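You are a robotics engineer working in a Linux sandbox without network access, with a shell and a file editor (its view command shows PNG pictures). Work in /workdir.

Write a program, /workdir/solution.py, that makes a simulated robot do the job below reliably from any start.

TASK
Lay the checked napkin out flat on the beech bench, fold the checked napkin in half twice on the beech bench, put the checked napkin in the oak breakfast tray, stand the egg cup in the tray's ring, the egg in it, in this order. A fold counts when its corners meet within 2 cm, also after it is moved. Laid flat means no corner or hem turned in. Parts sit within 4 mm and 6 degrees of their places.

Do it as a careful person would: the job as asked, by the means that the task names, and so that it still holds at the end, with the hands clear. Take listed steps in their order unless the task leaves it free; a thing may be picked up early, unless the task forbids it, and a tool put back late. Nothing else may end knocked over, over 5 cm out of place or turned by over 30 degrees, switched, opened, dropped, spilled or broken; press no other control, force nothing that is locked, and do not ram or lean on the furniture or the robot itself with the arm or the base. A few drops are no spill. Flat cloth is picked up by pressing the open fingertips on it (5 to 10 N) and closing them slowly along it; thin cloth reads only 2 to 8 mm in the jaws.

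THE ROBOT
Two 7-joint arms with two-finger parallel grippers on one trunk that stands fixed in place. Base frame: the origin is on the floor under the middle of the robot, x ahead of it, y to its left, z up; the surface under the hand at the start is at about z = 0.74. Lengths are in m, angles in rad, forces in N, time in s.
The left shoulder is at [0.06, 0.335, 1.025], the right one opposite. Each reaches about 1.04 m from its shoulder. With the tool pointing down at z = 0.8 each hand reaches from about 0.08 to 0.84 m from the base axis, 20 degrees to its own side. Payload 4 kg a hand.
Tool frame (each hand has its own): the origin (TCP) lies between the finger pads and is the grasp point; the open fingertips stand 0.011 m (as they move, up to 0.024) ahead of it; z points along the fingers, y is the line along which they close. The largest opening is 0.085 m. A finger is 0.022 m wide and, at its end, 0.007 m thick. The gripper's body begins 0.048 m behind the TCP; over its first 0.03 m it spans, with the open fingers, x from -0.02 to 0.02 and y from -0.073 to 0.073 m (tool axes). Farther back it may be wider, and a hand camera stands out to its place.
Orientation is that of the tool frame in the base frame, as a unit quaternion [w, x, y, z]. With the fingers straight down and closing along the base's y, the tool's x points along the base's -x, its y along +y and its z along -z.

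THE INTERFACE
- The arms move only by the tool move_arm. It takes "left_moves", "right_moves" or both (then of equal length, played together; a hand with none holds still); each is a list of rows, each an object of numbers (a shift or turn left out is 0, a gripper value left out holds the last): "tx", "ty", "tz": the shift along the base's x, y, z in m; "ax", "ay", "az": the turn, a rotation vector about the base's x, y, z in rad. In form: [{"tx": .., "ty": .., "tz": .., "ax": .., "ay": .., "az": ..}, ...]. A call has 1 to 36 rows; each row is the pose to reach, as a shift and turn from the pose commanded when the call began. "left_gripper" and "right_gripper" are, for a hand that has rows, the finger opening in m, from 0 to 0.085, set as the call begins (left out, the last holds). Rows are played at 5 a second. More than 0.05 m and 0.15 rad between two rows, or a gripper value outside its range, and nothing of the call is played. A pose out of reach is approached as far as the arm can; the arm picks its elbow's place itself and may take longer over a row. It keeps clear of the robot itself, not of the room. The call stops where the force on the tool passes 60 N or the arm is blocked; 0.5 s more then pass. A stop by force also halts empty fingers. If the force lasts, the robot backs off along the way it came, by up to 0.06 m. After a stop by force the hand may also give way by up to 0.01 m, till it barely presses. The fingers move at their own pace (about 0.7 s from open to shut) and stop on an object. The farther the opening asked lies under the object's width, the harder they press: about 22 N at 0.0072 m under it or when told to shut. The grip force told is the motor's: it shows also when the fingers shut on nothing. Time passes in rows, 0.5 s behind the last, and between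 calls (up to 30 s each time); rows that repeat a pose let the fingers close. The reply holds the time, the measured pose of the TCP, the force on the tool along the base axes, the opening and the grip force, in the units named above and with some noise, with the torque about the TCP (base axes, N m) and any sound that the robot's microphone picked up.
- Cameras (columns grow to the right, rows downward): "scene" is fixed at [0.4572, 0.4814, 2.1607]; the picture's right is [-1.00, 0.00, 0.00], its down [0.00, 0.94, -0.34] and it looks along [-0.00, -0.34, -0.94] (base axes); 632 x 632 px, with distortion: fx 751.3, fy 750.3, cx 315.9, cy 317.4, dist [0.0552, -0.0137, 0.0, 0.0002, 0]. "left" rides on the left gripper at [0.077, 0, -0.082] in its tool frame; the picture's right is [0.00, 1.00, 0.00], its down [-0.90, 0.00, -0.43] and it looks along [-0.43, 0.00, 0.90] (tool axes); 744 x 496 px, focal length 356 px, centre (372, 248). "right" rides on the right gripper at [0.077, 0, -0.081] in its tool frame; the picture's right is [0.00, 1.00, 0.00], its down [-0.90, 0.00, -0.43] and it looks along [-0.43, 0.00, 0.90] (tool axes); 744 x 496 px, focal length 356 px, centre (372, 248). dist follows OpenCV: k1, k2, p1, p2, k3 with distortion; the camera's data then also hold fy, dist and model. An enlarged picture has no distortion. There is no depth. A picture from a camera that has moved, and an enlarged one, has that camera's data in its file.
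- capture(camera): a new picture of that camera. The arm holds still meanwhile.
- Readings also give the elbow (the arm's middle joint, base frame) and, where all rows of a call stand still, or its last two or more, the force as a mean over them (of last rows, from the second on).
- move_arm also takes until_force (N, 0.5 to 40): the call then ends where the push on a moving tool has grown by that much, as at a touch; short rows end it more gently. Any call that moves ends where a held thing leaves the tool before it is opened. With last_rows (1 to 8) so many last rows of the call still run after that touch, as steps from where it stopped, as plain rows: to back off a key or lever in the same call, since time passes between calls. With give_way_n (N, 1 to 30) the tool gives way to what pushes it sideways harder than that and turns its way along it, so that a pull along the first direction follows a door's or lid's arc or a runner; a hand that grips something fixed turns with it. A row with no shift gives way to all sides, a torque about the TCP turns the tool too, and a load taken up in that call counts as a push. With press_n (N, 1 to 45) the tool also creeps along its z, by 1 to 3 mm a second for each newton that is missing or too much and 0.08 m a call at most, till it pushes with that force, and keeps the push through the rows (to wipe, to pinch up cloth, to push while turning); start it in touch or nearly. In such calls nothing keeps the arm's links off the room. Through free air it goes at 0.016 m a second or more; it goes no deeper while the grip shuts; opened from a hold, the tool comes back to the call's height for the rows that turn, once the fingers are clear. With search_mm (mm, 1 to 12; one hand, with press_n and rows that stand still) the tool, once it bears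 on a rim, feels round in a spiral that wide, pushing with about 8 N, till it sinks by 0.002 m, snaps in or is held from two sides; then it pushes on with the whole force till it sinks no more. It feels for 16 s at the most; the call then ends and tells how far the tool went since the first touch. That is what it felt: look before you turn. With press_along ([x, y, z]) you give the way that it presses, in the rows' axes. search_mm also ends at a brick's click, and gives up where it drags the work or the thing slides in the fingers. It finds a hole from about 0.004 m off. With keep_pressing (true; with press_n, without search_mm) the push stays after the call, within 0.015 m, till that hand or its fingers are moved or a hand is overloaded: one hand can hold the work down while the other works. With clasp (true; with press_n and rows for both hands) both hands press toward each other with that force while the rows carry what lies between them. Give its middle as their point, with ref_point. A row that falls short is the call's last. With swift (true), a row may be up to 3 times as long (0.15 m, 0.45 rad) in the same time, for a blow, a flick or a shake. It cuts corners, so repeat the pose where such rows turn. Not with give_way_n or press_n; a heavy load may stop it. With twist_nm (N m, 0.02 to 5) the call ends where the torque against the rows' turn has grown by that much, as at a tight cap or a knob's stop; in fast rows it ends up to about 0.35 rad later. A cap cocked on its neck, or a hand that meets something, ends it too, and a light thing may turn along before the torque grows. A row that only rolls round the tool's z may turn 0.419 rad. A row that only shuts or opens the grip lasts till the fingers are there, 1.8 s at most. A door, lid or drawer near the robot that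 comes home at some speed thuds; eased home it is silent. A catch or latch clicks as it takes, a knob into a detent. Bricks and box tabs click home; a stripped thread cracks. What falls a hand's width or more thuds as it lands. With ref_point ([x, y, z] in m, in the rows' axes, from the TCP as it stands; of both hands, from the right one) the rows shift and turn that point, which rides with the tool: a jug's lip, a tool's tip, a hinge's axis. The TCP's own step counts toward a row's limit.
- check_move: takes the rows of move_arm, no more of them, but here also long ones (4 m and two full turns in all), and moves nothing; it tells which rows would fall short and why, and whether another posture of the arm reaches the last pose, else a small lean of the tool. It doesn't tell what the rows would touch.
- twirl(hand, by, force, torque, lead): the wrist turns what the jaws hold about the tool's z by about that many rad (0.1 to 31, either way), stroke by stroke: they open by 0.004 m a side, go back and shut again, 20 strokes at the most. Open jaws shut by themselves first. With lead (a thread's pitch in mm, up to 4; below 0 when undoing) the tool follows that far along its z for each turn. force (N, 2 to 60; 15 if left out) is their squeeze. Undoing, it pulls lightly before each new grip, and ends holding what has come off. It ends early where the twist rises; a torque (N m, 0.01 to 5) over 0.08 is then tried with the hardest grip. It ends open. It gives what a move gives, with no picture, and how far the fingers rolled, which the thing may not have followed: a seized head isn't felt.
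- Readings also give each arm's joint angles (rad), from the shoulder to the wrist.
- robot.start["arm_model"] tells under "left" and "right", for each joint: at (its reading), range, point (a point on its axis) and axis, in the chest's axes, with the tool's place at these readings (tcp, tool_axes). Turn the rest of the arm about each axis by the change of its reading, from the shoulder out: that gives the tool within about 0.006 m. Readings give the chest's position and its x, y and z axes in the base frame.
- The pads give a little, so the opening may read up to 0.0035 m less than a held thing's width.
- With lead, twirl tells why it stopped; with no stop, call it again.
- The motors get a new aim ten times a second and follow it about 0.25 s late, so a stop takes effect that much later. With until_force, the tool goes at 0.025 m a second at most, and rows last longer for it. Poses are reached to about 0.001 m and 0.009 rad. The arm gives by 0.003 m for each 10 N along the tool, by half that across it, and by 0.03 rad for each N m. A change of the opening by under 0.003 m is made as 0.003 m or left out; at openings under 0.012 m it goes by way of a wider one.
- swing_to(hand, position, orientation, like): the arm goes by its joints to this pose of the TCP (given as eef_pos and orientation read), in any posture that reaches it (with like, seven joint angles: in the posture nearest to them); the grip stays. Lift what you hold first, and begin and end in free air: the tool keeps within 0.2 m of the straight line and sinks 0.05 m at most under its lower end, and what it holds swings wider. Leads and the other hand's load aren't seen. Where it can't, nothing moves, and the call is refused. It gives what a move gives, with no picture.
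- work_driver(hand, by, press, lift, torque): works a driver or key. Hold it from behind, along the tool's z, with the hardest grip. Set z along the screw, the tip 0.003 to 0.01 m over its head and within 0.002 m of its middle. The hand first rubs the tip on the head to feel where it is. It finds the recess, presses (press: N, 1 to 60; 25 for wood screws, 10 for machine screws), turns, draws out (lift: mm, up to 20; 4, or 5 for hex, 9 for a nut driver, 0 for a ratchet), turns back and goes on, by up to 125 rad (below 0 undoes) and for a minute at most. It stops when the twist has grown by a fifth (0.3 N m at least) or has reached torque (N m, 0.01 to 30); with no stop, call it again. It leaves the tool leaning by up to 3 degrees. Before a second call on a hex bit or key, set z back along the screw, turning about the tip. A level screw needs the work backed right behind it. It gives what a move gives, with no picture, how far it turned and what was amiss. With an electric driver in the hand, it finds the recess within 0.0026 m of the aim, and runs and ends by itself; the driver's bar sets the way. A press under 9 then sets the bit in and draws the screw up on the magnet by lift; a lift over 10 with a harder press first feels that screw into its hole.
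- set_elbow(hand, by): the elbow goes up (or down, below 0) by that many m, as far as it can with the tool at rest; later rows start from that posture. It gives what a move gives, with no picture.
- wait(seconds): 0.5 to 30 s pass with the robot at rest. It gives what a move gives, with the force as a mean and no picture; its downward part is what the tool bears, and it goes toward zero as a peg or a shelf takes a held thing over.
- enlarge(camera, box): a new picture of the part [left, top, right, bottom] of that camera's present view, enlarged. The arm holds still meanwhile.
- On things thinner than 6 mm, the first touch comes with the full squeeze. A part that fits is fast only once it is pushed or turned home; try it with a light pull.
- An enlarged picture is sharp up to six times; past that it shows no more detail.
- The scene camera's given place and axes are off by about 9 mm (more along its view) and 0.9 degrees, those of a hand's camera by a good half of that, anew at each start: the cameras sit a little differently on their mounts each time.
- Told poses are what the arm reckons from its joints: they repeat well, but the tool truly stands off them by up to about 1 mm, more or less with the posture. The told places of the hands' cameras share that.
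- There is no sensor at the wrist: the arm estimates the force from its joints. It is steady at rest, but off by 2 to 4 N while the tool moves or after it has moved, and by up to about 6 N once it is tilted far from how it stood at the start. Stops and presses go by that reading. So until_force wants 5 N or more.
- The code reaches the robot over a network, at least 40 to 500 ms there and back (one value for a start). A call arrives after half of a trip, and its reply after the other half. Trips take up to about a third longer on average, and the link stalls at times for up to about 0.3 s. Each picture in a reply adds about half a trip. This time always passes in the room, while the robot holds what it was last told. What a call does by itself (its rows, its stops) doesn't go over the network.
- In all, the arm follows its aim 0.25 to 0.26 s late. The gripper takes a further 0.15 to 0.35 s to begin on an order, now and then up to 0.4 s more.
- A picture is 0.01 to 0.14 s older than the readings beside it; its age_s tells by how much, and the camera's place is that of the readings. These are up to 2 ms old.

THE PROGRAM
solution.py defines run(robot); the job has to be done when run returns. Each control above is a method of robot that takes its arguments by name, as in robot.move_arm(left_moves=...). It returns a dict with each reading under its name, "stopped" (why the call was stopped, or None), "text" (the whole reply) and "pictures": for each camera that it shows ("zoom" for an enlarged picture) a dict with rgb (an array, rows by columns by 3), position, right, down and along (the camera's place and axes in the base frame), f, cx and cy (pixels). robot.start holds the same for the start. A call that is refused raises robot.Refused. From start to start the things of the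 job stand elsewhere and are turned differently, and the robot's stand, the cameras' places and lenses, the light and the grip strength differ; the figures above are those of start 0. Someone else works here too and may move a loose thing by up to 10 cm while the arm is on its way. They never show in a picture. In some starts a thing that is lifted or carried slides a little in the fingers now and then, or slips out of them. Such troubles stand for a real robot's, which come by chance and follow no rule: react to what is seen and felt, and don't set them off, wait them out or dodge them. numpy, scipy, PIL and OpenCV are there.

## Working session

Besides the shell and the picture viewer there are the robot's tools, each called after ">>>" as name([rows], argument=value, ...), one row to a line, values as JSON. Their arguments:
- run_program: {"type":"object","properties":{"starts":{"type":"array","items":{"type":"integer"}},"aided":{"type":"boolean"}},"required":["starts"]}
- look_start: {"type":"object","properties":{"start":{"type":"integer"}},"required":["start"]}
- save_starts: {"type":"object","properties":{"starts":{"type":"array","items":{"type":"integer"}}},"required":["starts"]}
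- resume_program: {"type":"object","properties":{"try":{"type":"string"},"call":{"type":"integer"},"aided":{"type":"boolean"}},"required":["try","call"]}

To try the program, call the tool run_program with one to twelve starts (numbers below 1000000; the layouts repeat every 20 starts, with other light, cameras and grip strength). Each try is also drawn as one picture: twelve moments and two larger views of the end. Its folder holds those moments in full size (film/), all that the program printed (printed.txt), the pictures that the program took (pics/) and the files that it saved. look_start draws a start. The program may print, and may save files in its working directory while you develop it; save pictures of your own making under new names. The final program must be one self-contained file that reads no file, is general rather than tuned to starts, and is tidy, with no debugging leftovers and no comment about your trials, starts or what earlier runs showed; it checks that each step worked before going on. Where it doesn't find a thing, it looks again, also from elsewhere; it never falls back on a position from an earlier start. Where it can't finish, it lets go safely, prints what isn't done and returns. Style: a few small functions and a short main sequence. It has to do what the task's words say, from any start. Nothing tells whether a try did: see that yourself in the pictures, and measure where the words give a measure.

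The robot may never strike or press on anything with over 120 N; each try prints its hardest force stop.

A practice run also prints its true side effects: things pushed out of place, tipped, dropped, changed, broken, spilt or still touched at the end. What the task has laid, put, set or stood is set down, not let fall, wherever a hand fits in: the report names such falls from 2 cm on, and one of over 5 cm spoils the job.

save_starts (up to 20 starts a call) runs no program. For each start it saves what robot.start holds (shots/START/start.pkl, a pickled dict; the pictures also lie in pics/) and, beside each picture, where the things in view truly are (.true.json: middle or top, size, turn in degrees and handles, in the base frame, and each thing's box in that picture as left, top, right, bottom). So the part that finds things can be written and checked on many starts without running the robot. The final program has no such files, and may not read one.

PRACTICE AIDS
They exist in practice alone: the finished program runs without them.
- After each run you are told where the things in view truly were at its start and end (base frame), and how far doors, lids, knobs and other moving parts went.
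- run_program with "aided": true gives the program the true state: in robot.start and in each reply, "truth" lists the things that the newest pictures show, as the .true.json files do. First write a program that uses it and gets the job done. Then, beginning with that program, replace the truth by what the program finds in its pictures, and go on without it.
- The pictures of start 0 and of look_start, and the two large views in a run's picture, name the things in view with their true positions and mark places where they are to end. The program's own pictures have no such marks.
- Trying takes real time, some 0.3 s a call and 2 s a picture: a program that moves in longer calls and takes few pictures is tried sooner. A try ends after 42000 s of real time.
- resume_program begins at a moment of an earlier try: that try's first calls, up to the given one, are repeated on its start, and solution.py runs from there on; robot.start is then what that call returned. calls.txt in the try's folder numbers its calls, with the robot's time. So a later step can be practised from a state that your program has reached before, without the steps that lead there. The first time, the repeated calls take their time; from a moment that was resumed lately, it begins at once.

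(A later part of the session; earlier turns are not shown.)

```bash
cd /workdir; cat dev/p3_napkin.py
```

```text
# ---------------------------------------------------------------- the bench

def locate(arms, name, size, step, guess, hand):
    """Find the tray or the board, looking from other places where the first picture doesn't show it well."""
    seen = Frame(np.array(guess), 0.0, 0.0)
    for shift in ((0, 0), None, (0, 0.2), (0, -0.2), (0.2, 0), (0, 0.45), (0, -0.45)):
        xy = seen.xy if shift is None else np.add(guess, shift)
        seen = find_rectangle(arms.look_at(xy, 0.44, hand), size, xy, 0.42, step)
        if seen.match > 0.6:
            return seen
    raise Trouble(f'the {name} is not in sight')


class Site:
    """The tray, the board, and the free place between them where the napkin is spread."""

    def __init__(self, arms):
        self.tray = locate(arms, 'tray', TRAY, 0.07, (0.45, 0.36), 'left')
        self.board = locate(arms, 'egg board', BOARD, -0.05, (0.42, -0.26), 'right')
        tray, board = rectangle(TRAY, self.tray), rectangle(BOARD, self.board)
        self.y = (tray[:, 1].min() - RIM + board[:, 1].max()) / 2
        self.near = max(0.32, tray[:, 0].min() - 0.01)
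        self.middle = np.array([self.near + NAPKIN / 2, self.y])
        self.past_board = board[:, 0].max()

    def room(self, xy):
        """The least distance from a point to the tray and the board."""
        return -max(depth_in(TRAY + 2 * RIM, self.tray, xy), depth_in(BOARD, self.board, xy))

    def napkin_place(self):
        return self.tray.xy + 0.038 * unit(self.tray.turn)


# ---------------------------------------------------------------- handling cloth

# Ways of laying down what two hands hold: distance still to go, height, and lean of the fingers along the way.
TRIANGLE = [(0.34, 0.356, 0), (0.32, 0.296, 0), (0.05, 0.036, 0), (0, 0.012, 0)]
CURTAIN = np.array([(0.43, 0.39, -0.75), (0.425, 0.36, -0.75), (0.35, 0.315, -0.6), (0.09, 0.065, -0.1), (0.02, 0.02, 0)])
HALVES = np.array([(0.27, 0.215, 0), (0.27, 0.176, 0), (0.18, 0.141, -0.1), (0.085, 0.086, -0.2), (0.005, 0.016, -0.4), (0, 0.006, -0.4)])
SHORT = np.array([(0.205, 0.225, 0), (0.205, 0.176, 0), (0.155, 0.143, -0.1), (0.075, 0.078, -0.2), (0.005, 0.016, -0.4), (0, 0.006, -0.4)])


def survey(arms, site, guess, height=0.46):
    """The whole napkin, in one picture if it can be had."""
    cloth = None
    for xy in (guess, None, site.middle, site.middle + (0.15, -0.35), site.tray.xy):
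        if xy is None and cloth is None:
            continue
        pic = arms.look_at(cloth.centre if xy is None else xy, height)
        wide = see_napkin(pic, site.middle, 0.7, 0.003)
        cloth = wide and see_napkin(pic, wide.centre, 0.36)
        if cloth and (cloth.whole or xy is None):
            return cloth
        height = 0.48
    if cloth is None:
        raise Trouble('the napkin is not in sight')
    return cloth


def spot(hand, xy, heading, period=2 * np.pi):
    """A pose just over the cloth, with both fingertips equally high."""
    heading = easy(hand, xy, heading, period)
    return leaned(hand, pose(xy, 0.004, heading), unit(heading))


def can_pinch(site, hand, p):
    tips = p[:2] + np.outer([-0.027, 0.027], left_of(unit(p[3])))
    return reaches(hand, p) and norm(p[4:]) < 0.5 and min(map(site.room, tips)) > 0.018


def close_look(arms, spots):
    """Bring the open hands over their spots; gives the napkin as each of them sees it from there."""
    arms.travel({h: raised(spots[h], 0.11) if h in spots else arms.aim[h] for h in HANDS})
    views = {h: see_napkin(arms.look(h), p[:2], 0.13) for h, p in spots.items()}
    if not all(views.values()):
        raise Trouble('the napkin is not where it was')
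    return views


def shut(arms, hands, opening, toward=None):
    """Shut the jaws slowly while they press on the cloth.

    With `toward` (a direction for each hand), the finger on that side stays where it is and the other comes to it.
    """
    arms.still(hands, 4, press_n=9)
    for share in (2 / 3, 1 / 3, 0):
        arms.play({h: [moved(arms.aim[h], s * opening * toward[h]) for s in (1 / 12, 1 / 6)] if toward else [arms.aim[h]] for h in hands},
                  share * opening, press_n=9)


def pinch(arms, spots, opening, toward=None):
    """Gather the cloth between the fingertips and lift it a little."""
    arms.travel({h: raised(p, 0.03) for h, p in spots.items()}, opening)
    arms.go(spots)
    shut(arms, spots, opening, toward)
    arms.lift(spots, 0.03, 0.0, 0.015)
    if not all(map(arms.holds, spots)):
        raise Trouble('a pinch took no cloth')


def unpinch(arms, opening, outward):
    """Open the jaws while they press, which draws the gathered cloth flat again, each hand going its way outward."""
    arms.still(HANDS, 4, press_n=6)
    for share in (1 / 2, 1):
        arms.play({h: [moved(arms.aim[h], s * opening * outward[h]) for s in (0, 1 / 8, 1 / 4)] for h in HANDS}, share * opening, press_n=6)
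    arms.lift(HANDS, 0.05)


def drape(arms, end, way, path, span=None):
    """Lift what both hands hold, turn it across `way`, and lay it down so that the held edge comes to `end`."""
    start = dict(arms.aim)
    line, middle = start['left'][:2] - start['right'][:2], (start['left'][:2] + start['right'][:2]) / 2
    turn = wrap(bearing(left_of(way)) - bearing(line), 0, np.pi)
    top, (_, peak, tilt) = end - path[0][0] * way, path[0]
    rising = [(0, 0.3), (0, 0.9), (0.1, 1)] if span is None else [(0.1, 0.37), (0.4, 0.66), (0.7, 0.85)]
    steps = [(middle + s * (top - middle), up * peak, s * tilt, s) for s, up in rising]
    steps += [(end - ahead * way, height, lean, 1) for ahead, height, lean in path]

    def poses(hand):
        splay = start[hand][4:] @ along(line) if norm(line) < 0.22 else 0
        for xy, height, lean, share in steps:
            across = unit(bearing(line) + share * turn)
            half = (norm(line) + share * ((span or norm(line)) - norm(line))) / 2
            yield pose(xy + SIDE[hand] * half * across, height, start[hand][3] + share * turn, lean * way + splay * across)
    arms.go({h: list(poses(h))[:4] for h in HANDS}, step=0.04, rest=3)
    if not all(map(arms.holds, HANDS)):
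        raise Trouble('the napkin slipped')
    arms.go({h: list(poses(h))[4:] for h in HANDS}, step=0.03)


def release(arms, hands):
    arms.still(hands, 1, 0.04)
    arms.lift(hands, 0.05)


def set_down(arms, site):
    """Bring whatever the hands still hold of the napkin down to the free place, and let go."""
    holding = [h for h in HANDS if arms.holds(h)]
    idle = [h for h in HANDS if h not in holding]
    if idle:
        arms.lift(idle, 0.05, OPEN)
        arms.travel({h: parked(h) for h in idle})
    if holding and max(arms.aim[h][2] for h in holding) < BENCH + 0.045:
        arms.go({h: pose(arms.aim[h], 0.012, arms.aim[h][3], arms.aim[h][4:]) for h in holding})
    elif holding:
        shift = site.middle - np.mean([arms.aim[h][:2] for h in holding], 0)
        arms.go({h: [raised(arms.aim[h], 0.06), pose(arms.aim[h][:2] + shift, arms.aim[h][2] - BENCH + 0.06, arms.aim[h][3]),
                     pose(arms.aim[h][:2] + shift + (0.1, 0), 0.03, arms.aim[h][3])] for h in holding})
    if holding:
        release(arms, holding)


# ---------------------------------------------------------------- spreading the napkin

def corner_spot(tip):
    inward = along(tip.back + tip.ahead)
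    return spot('right', tip.xy + 0.037 * inward, bearing(inward), np.pi), bearing(-inward)


def open_out(arms, site, cloth):
    """Hang the napkin by a corner, draw it out on the bench, take it near its tail too, and lay it out as a triangle."""
    tips = [t for t in cloth.tips if can_pinch(site, 'right', corner_spot(t)[0])]
    if not tips:
        return fetch(arms, site, cloth)
    p, outward = corner_spot(max(tips, key=lambda t: cloth.promise(t) - 6 * norm(t.xy - (site.near, site.y))))
    arms.travel({'left': parked('left'), 'right': raised(p, 0.11)})
    pinch(arms, {'right': p}, 0.045)
    heading = min((-np.pi / 2, np.pi / 2), key=lambda a: abs(wrap(a + np.pi / 2 - p[3] + outward)))
    x, y = site.past_board + 0.145, min(site.y + 0.115, 0.1)
    arms.go({'right': [raised(p, 0.16), pose((x, y), 0.5, heading, (0.4, 0.45))]}, rest=2)
    arms.go({'right': [pose((x, y - 0.06), 0.43, heading, (0.3, 0.35)), pose((x + 0.02, y - 0.5), 0.06, heading)]}, step=0.04)
    pinch(arms, {'left': tail_spot(arms, (x - 0.03, y - 0.08))}, 0.05)
    span = norm(arms.aim['left'][:2] - arms.aim['right'][:2]) - 0.005
    drape(arms, np.array([site.near + 0.355, site.y - 0.115]), unit(0), TRIANGLE, span)
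    release(arms, HANDS)


def tail_spot(arms, near):
    """A spot on the far edge of the drawn-out napkin, a hand's width from its tail."""
    arms.travel({'left': above(near, 0.32)})
    view = see_napkin(arms.look('left'), near, 0.25)
    if view is None or not arms.holds('right'):
        raise Trouble('the napkin slipped')
    i = np.argmax(norm(view.edge - arms.aim['right'][:2])) - 105
    edge = view.piece(i - 20, i + 21)
    way = along(edge[-1] - edge[0])
    return spot('left', edge.mean(0) + 0.003 * left_of(way), bearing(way), np.pi)


def fetch(arms, site, cloth):
    """Draw the napkin by its body to the free place, where its corners can be had."""
    inside = cloth.top.xy(np.argwhere(shrink(cloth.mask, 15))[::200])
    options = [(h, spot(h, xy, 0, np.pi)) for h in HANDS for xy in inside]
    options = [(h, p) for h, p in options if can_pinch(site, h, p) or reaches(h, p) and depth_in(TRAY, site.tray, p[:2]) > 0.06]
    if not options:
        raise Trouble('the napkin is out of reach')
    hand, p = max(options, key=lambda o: site.room(o[1][:2]) - 2 * norm(o[1][:2] - cloth.centre) - norm(o[1][4:]))
    arms.travel({h: raised(p, 0.11) if h == hand else parked(h) for h in HANDS})
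    arms.go({hand: raised(p, 0.04)}, 0.06)
    arms.go({hand: p}, until_force=8)
    pinch(arms, {hand: arms.aim[hand]}, 0.06)
    arms.lift([hand], 0.25, step=0.045)
    set_down(arms, site)


Hold = namedtuple('Hold', 'spots way shift full merit')


V = dict(pinch='across', end='press', bare=0.007, roll=0.25)
NIP = 0.032                     # opening of the jaws for the pinch at a corner


def hem_holds(site, cloth):
    """The ways in which both hands can take a hem near its ends."""
    for hem in cloth.hems():
        length = norm(hem.ends[1] - hem.ends[0])
        a, b, turn = {'across': (0.013, 0.028, 0), 'diag': (0.0215, 0.0215, np.pi / 4), 'along': (0.028, 0.013, np.pi / 2)}[V['pinch']]
        places = [(xy + a * sense * way + b * left_of(way), bearing(sense * way) - sense * turn + np.pi * (length < 0.27), left_of(way))
                  for xy, way, sense in zip(hem.ends, hem.ways, (hem.sense, -hem.sense))]
        for side in (1, -1):
            (left, _, inward), (right, _, _) = places[::side]
            line = left - right
            spots = {h: spot(h, xy, heading, 2 * np.pi if turn < 1 else np.pi) for h, (xy, heading, _) in zip(HANDS, places[::side])}
            if line[1] > 0.01 and all(can_pinch(site, h, p) for h, p in spots.items()):
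                full = length > 0.335
                yield Hold(spots, np.sign(inward @ left_of(line)), side * max(0, NAPKIN - length) / 2, full,
                           hem.clean + 2 * full + 10 * min(length, 0.36) + line[1])


def hang_flat(arms, site, hold):
    """Lift the napkin by a hem and lay it down like a curtain, the same face up."""
    pinch(arms, hold.spots, NIP)
    span = norm(hold.spots['left'][:2] - hold.spots['right'][:2]) - {'across': 0.003, 'diag': 0.024, 'along': 0.032}[V['pinch']]
    way = np.array([hold.way, 0])
    drape(arms, site.middle + (NAPKIN / 2 - 0.03) * way + (0, hold.shift), way, CURTAIN * [1, 1, hold.way < 0], span)
    jaws = {h: left_of(unit(arms.aim[h][3])) for h in HANDS}
    outward = {h: jaws[h] * np.sign(jaws[h] @ (way + (0, SIDE[h]))) for h in HANDS}
    ends = {h: pose(arms.aim[h][:2] + 0.02 * way, 0.003, arms.aim[h][3]) for h in HANDS}
    if V['end'] == 'press':
        arms.go({h: [raised(moved(p, 0.012 * way), 0.012), moved(p, 0.012 * (way - outward[h]))] for h, p in ends.items()}, step=0.015)
        unpinch(arms, NIP + 0.008, outward)
    else:
        arms.go({h: p + np.r_[0, 0, 0.007, 0, 0.6 * outward[h]] for h, p in ends.items()})
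        arms.still(HANDS, 1, 0.014)
        arms.go({h: raised(moved(arms.aim[h], -0.03 * outward[h]), 0.035) for h in HANDS}, step=0.015)


def smoothing_strokes(site, cloth):
    """For a napkin that lies nearly flat: strokes that bring its two worst corners to where they belong.

    Each first goes inward, which rolls out a hem that is turned under, and then outward, which draws the cloth flat.
    """
    tips = cloth.four_tips()
    if not tips or cloth.area < 0.85 * NAPKIN ** 2:
        return None
    a, b, c, d = max((tips, tips[2:] + tips[:2]), key=lambda t: t[2].match + t[3].match + 20 * norm(t[2].xy - t[3].xy))
    if min(c.match, d.match) < 0.55 or norm(c.xy - d.xy) < 0.965 * NAPKIN:
        return None
    way = along(d.xy - c.xy)
    strokes = {}
    for hand, (tip, mate, sideways) in zip(HANDS, sorted([(a, d, -way), (b, c, way)], key=lambda t: -t[0].xy[1])):
        inward = np.array([sideways, -left_of(way)])
        corner = mate.xy + NAPKIN * left_of(way)
        lack = inward @ (tip.xy - corner)
        start = tip.xy + (0.008, 0.008) @ inward
        turn = start + np.clip(2.4 * (lack - 0.003), 0, 0.055) @ inward
        end = corner + (0.005, 0.005) @ inward
        strokes[hand] = [spot(hand, xy, bearing(way), np.pi) for xy in (start, turn, end)]
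        if norm(lack) > 0.075 or min(site.room(start), site.room(end)) < 0.014:
            return None
    return strokes


def smooth(arms, strokes):
    arms.travel({h: raised(s[0], 0.03) for h, s in strokes.items()}, 0.0)
    arms.go({h: s[0] for h, s in strokes.items()})
    arms.still(strokes, 3, press_n=4)
    arms.go({h: [moved(arms.aim[h], p - s[0]) for p in (s[1], s[1], s[2])] for h, s in strokes.items()}, step=0.012, press_n=4)
    arms.lift(strokes, 0.05)


def lies_flat(cloth):
    tips = cloth.four_tips()
    if not tips or min(t.match for t in tips) < 0.55:
        return False
    xy = np.array([t.xy for t in tips])
    return (abs(norm(xy - np.roll(xy, 1, 0)) / NAPKIN - 1).max() < 0.03 and abs(norm(xy[0] - xy[2]) - norm(xy[1] - xy[3])) < 0.014
            and min(cloth.hem_match(a, b) for a, b in zip(tips, tips[1:] + tips[:1])) > 0.3)


def spread(arms, site, cloth, steps):
    """One more step toward a flat napkin; `steps` names those before it, and this one is added."""
    strokes = smoothing_strokes(site, cloth)
    hold = max(hem_holds(site, cloth), key=lambda h: h.merit, default=None)
    hung = [step for step in steps if step != 'smooth']
    if strokes and steps[-2:] != ['smooth'] * 2:
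        steps.append('smooth')
        smooth(arms, strokes)
    elif hold and (hold.full or hung[-2:] != ['part hem'] * 2) and (len(hung) < 5 or 'corner' in hung[-5:]):
        steps.append('hem' if hold.full else 'part hem')
        hang_flat(arms, site, hold)
    else:
        steps.append('corner')
        open_out(arms, site, cloth)


# ---------------------------------------------------------------- folding the napkin

GATHER = 0.039                  # opening of the jaws for the pinch that starts a fold
INSET = 0.016                   # from an edge to the middle of a finger that pinches it


def edge_near(view, xy, inward):
    """The point of the outline that lies from xy along `inward`."""
    edge = view.edge[norm(view.edge - xy) < 0.032]
    if not len(edge):
        raise Trouble('an edge is not where it was')
    return xy + np.median((edge - xy) @ inward) * inward


def middle_spots(arms, site, cloth, edges):
    """Spots at two opposite edges, on the line between the stripes that halves them; the jaws shut along the edges."""
    spots, reds, ways = {}, {}, {h: along(b.xy - a.xy) for h, (a, b) in edges.items()}
    near = norm(edges['left'][0].xy - edges['right'][1].xy) < 0.25
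    for hand, (a, b) in edges.items():
        way, middle = ways[hand], (a.xy + b.xy) / 2
        spots[hand] = spot(hand, middle + INSET * left_of(way), bearing(-left_of(way)), np.pi * (1 + near))
        reds[hand] = cloth.stripe_phase(middle, way) * way
        if not can_pinch(site, hand, spots[hand]):
            raise Trouble('the napkin lies out of reach')
    to_red = CHECK / 4 * np.sign((reds['left'] + reds['right']) @ way) * way
    spots = {h: moved(p, reds[h] - to_red) + np.r_[0, 0, 0, 0, 0.06 * near * left_of(ways[h])] for h, p in spots.items()}
    for hand, view in close_look(arms, spots).items():
        way, inward = ways[hand], left_of(ways[hand])
        xy = edge_near(view, spots[hand][:2], inward)
        spots[hand][:2] = xy + view.stripe_phase(xy + to_red, way) * way + INSET * inward
    return spots


def fold_once(arms, site, cloth):
    """Lift the flat napkin by the middles of its near and far hems and lay it down doubled, the fold to the left."""
    near_left, near_right, far_right, far_left = cloth.four_tips()
    near, far = HANDS if site.y > 0 else HANDS[::-1]
    pinch(arms, middle_spots(arms, site, cloth, {near: (near_left, near_right), far: (far_right, far_left)}), GATHER)
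    drape(arms, site.middle + (0, 0.12), unit(np.pi / 2), HALVES)
    release(arms, HANDS)


def bare_lower_hem(arms, fold, hem, inward):
    """Slide the upper layer back with the left hand till the lower hem shows. Gives the middle of that hem."""
    upper = pose(fold[:2] - 0.06 * inward, 0.007, fold[3], -0.3 * inward)
    arms.go({'left': raised(upper, 0.03), 'right': raised(moved(hem, -0.035 * inward), 0.06)})
    arms.go({'left': upper}, GATHER)
    arms.still(['left'], 3, press_n=4)
    bare = -0.002
    for _ in range(4):
        arms.go({'left': moved(arms.aim['left'], (V['bare'] - bare + 0.001) * inward)}, step=0.005, press_n=4, keep_pressing=True)
        view = see_napkin(arms.look('right'), hem[:2], 0.11)
        if view is None:
            raise Trouble('the napkin is not where it was')
        xy = edge_near(view, hem[:2], inward)
        bare = wrap(view.stripe_phase(xy + 0.03 * inward, inward, (-0.03, 0.03)) + 0.03 - HEM - CHECK / 4, 0.0055, CHECK / 2)
        print('bare', round(bare * 1000, 1), 'edge', round(((xy - hem[:2]) @ inward + INSET) * 1000, 1), end=' ')
        if bare > V['bare'] - 0.002:
            return xy
    raise Trouble('the lower hem does not show')


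def fold_again(arms, site, cloth):
    """Lift the doubled napkin by the middles of its fold and of its hems, and lay it down doubled again.

    A pinch at the open side would take only the upper layer. So the right hand leans, to press on the lower one alone.
    """
    near_left, near_right, far_right, far_left = cloth.four_tips()
    spots = middle_spots(arms, site, cloth, {'left': (far_left, near_left), 'right': (near_right, far_right)})
    fold, hem = spots['left'], spots['right']
    inward = along(fold[:2] - hem[:2])
    K0 = K()
    hem = pose(bare_lower_hem(arms, fold, hem, inward) + 0.013 * inward, 0.004 + 0.011 * V['roll'], hem[3], V['roll'] * inward)
    arms.go({'right': [raised(hem, 0.02), hem]}, GATHER, step=0.025)
    arms.still(['right'], 4, press_n=9, keep_pressing=True)
    arms.go({'left': [raised(arms.aim['left'], 0.025), raised(fold, 0.025), fold]})
    shut(arms, HANDS, GATHER)
    arms.lift(HANDS, 0.02, 0.0, 0.015)
    zoom(); print('\n   up', str(((K() - K0)[:, :2] * 1000).round().astype(int).tolist()).replace(', ', ' '), [arms.opening(h) for h in HANDS])
    if not all(map(arms.holds, HANDS)) or arms.opening('right') < 0.0023:
        arms.go({'left': fold, 'right': hem})
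        unpinch(arms, GATHER + 0.004, {h: 0 * inward for h in HANDS})
        raise Trouble('the pinch took one layer only')
    drape(arms, np.array([site.near + 0.06, site.y + 0.04]), unit(np.pi), HALVES * [1, 1, 0])
    holds = dict(arms.aim)
    release(arms, HANDS)
    return holds


def lies_folded(cloth, size, slack):
    """Whether the napkin fills a rectangle of this size, with at most `slack` sticking out."""
    box = cloth.box()
    sides = norm(box[[3, 1]] - box[0])
    excess = sides - size
    return cloth.whole and excess.max() < slack and excess.min() > -0.03 and cloth.area > 0.9 * sides.prod()
```

```bash
cd /workdir; cat dev/x10.py dev/log.py
```

```text
def retake(arms, holds, v):
    way = unit(np.pi); o = 0.036
    arms.travel({h: raised(p, 0.07) for h, p in holds.items()}); zoom()
    if v == 0:
        arms.go({h: raised(p, 0.03) for h, p in holds.items()}, o); arms.go({h: raised(p, -0.001) for h, p in holds.items()}, step=0.015)
        for g in (0.018, 0): arms.still(HANDS, 1, g)
    else:
        spots = {h: moved(p, 0.008 * way) - [0, 0, 0.001, 0, *(0.12 * way)] for h, p in holds.items()}
        arms.go({h: raised(p, 0.03) for h, p in spots.items()}, o); arms.go(spots, step=0.015)
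        shut(arms, HANDS, o, {h: -way for h in HANDS})
    arms.lift(HANDS, 0.02, 0.0, 0.01); zoom(); rel(f'retaken {v}', arms)
    if not all(map(arms.holds, HANDS)): raise Trouble('missed')

def spreadness(tag, cloth):
    k = K(); b = cloth.box(); s = norm(b[[3, 1]] - b[0])
    pairs = sorted(norm(k[:, None] - k)[np.triu_indices(4, 1)] * 1000)
    print(f'  {tag} box {(s * 1000).round()} fill {cloth.area / s.prod():.2f} at {b.mean(0).round(3)} pairs {np.round(pairs[:2] if pairs[-1] > 200 else pairs[-1:]).astype(int).tolist()}', str(((k - k.mean(0)) * 1000).round().astype(int).tolist()).replace(', ', ' '), R.truth['checked napkin']['top_z'])

def run(robot):
    arms = Arms(begin(robot, 370)); site = Site(arms)
    L = [80, 81, 82, 89, 90, 94, 87, 102, 114, 101, 110, 100]; k = L.index(START) if START in L else 0
    V['pinch'], V['end'] = [('across', 'press'), ('across', 'lean'), ('diag', 'press'), ('along', 'press')][k % 4]
    V['bare'], V['roll'] = [(0.007, 0.25), (0.009, 0.2), (0.006, 0.3)][k % 3]
    print('variant', *V.values())
    folds, steps, view, n = 0, [], (np.array([0.6, site.y - 0.3]), 0.46), k // 2
    try:
        while True:
            cloth = survey(arms, site, *view)
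            if folds: spreadness(f'FOLD {folds}', cloth)
            try:
                if folds >= 2:
                    if norm(K()[:, None] - K()).max() > 0.07: return
                    n += 1; retake(arms, holds, n % 2); folds += 1
                    if folds % 2:
                        ahead = -unit(site.tray.turn); end = site.napkin_place() + 0.072 * ahead; view = (site.napkin_place(), 0.24)
                        drape(arms, end, ahead, SHORT * [1, 1, 0] + [0, 0.006, 0])
                    else:
                        view = ((site.near + 0.14, site.y + 0.04), 0.24)
                        drape(arms, np.array([site.near + 0.06, site.y + 0.04]), unit(np.pi), HALVES * [1, 1, 0] + [0, 0.0, 0])
                    holds = dict(arms.aim); release(arms, HANDS)
                elif folds == 1 and lies_folded(cloth, (NAPKIN, NAPKIN / 2), 0.02) and cloth.four_tips():
                    holds = fold_again(arms, site, cloth); folds, view = 2, ((site.near + 0.14, site.y + 0.04), 0.24)
                elif lies_flat(cloth):
                    folds, view = 1, (site.middle + (0, 0.03), 0.36); fold_once(arms, site, cloth)
                else:
                    folds, view = 0, (site.middle, 0.46); spread(arms, site, cloth, steps); print('  ', steps[-1])
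            except Trouble as trouble:
                print('TROUBLE', trouble); set_down(arms, site)
                if folds >= 2: return
    except (Trouble, SystemError) as e: print('END', e)


# ================= DEV
import time, json, pickle, traceback
class Logged:
    def __init__(s, robot, limit=400):
        s.r = robot; s.start = robot.start; s.Refused = robot.Refused; s.n = 0; s.t0 = time.time(); s.log = open('log.txt', 'w'); s.limit = limit; s.held = False
        s.truth = {t['name'] + ('' if 'centre' in t else ' top'): t for t in robot.start.get('truth') or []}; s.t = robot.start['time_s']; s.tb = s.t
    def __getattr__(s, name):
        def call(**k):
            if s.t - s.tb > s.limit: raise SystemError('time limit')
            r = getattr(s.r, name)(**k); s.n += 1; s.t = r.get('time_s') or s.t
            extra = [l for l in r['text'].split('\n') if not l.startswith(('left_', 'right_', 'chest', 'time_s', 'left joints', 'right joints', 'stopped in'))]
            fr = [f.name for f in traceback.extract_stack()[:-1] if f.filename.endswith('solution.py') and f.name not in ('play', 'run', 'wrapped')]
            args = {a: (len(v) if isinstance(v, list) and a.endswith('moves') else v) for a, v in k.items()}
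            s.log.write(f"[{s.n}] {'>'.join(fr[-3:])} t={s.t} real={time.time()-s.t0:.0f} {args} {(r.get('stopped') or '')[:90]} " + ' | '.join(f"{h[0]} {r[h+'_eef_pos']} F{r[h+'_contact_force']} o{r[h+'_opening']} g{r[h+'_grip_force']} q7 {r[h+'_joint angles'][6]}" for h in HANDS if h+'_eef_pos' in r) + str(extra if 'left_eef_pos' in r and extra else '') + '\n')
            if 'left_eef_pos' in r and (extra or r.get('stopped') and 'seat' not in fr): print(f'  [{s.n}]', fr[-3:], (r.get('stopped') or '')[:70], extra)
            held = any(r.get(h + '_grip_force', 0) > 8 and r[h + '_opening'] > 0.03 for h in HANDS)
            for t in r.get('truth') or []:
                key = t['name'] + ('' if 'centre' in t else ' top'); old = s.truth.get(key); s.truth[key] = t
                if t['name'] == 'checked napkin': s.log.write(f"      NAPKIN {(np.array(t['own_corners'])*1000).round().astype(int).tolist()} {t['lies_open']} {t['top_z']}\n")
                elif old and 'centre' in t and norm(np.subtract(old['centre'], t['centre'])) > 0.003 and not s.held and not held: print(f'  [{s.n}] MOVED', key, old['centre'], t['centre'], t.get('tilt'))
            s.log.flush(); s.held = held if 'left_eef_pos' in r else s.held
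            return r
        return call
    def nap(s, tag=''):
        t = s.truth.get('checked napkin')
        if not t: print(f'[{s.n}] t={s.t}', tag); return
        K = np.array(t['own_corners']); D = norm(K[:, None] - K)
        sides = (norm(K - np.roll(K, 1, 0)) * 1000).round().astype(int).tolist()
        print(f'[{s.n}] t={s.t}', tag, (K * 1000).round().astype(int).tolist(), 'sides', sides, f'max {D.max()*1000:.0f}', t['lies_open'], t['top_z'])

def traced(name, after=None):
    f = globals()[name]
    def wrapped(*a, **k):
        if not after: print('  >', name)
        out = f(*a, **k)
        if after: after(out)
        return out
    globals()[name] = wrapped

def describe(c):
    tips = c.four_tips(); s = f'seen {c.area/NAPKIN**2:.2f}'
    if tips and c.area > 0.85 * NAPKIN ** 2:
        xy = np.array([t.xy for t in tips]); s += f' m{min(t.match for t in tips):.2f} {(norm(xy-np.roll(xy,-1,0))*1000).round().astype(int).tolist()} h{min(c.hem_match(a,b) for a,b in zip(tips,tips[1:]+tips[:1])):.2f}'
    t = R.truth.get('checked napkin')
    if t and t['lies_open'] > 0.85: k = K(); s += f" | {t['lies_open']} {(norm(k - np.roll(k, 1, 0)) * 1000).round().astype(int).tolist()} {t['top_z']}"
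    print(f'[{R.n}] t={R.t:.0f}', s.replace(', ', ' '), end=' ')

def begin(robot, limit=400):
    global R, START
    import os
    R = Logged(robot, limit); START = int(os.getcwd().split('start')[-1]) if 'start' in os.getcwd() else 0
    traced('survey', describe)
    for n in ('fetch',): traced(n)
    return R

def slot():
    import os
    for k in range(200):
        try: os.mkdir(f'/workdir/dev/lock/{k}'); return k
        except FileExistsError: pass

def resumed(robot, tray, board, limit=400):
    begin(robot, limit)
    r = R.wait(seconds=0.5)
    R.start = dict(r, pictures={h: R.capture(camera=h)['pictures'][h] for h in HANDS})
    site = Site.__new__(Site); it = iter([Frame(np.array(f[:2]), f[2], 1) for f in (tray, board)])
    globals()['locate'], keep = (lambda *a: next(it)), locate
    arms = Arms(R); site.__init__(arms); globals()['locate'] = keep
    return arms, site

def K():
    if "checked napkin" not in R.truth: R.truth["checked napkin"] = dict(own_corners=np.zeros((4, 3)), lies_open=0, top_z=0)
    return np.array(R.truth['checked napkin']['own_corners'])

def rel(tag, arms=None):
    k = K(); m = k.mean(0)
    print(f'[{R.n}]', tag, (m * 1000).round().astype(int).tolist(), str(((k - m) * 1000).round().astype(int).tolist()).replace(', ', ' '), f'max {norm(k[:, None] - k).max()*1000:.0f}', R.truth['checked napkin']['lies_open'], R.truth['checked napkin']['top_z'], [arms.opening(h) for h in HANDS] if arms else '')

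def zoom(hands=HANDS):
    for h in hands: R.enlarge(camera=h, box=[252, 190, 492, 380])
```

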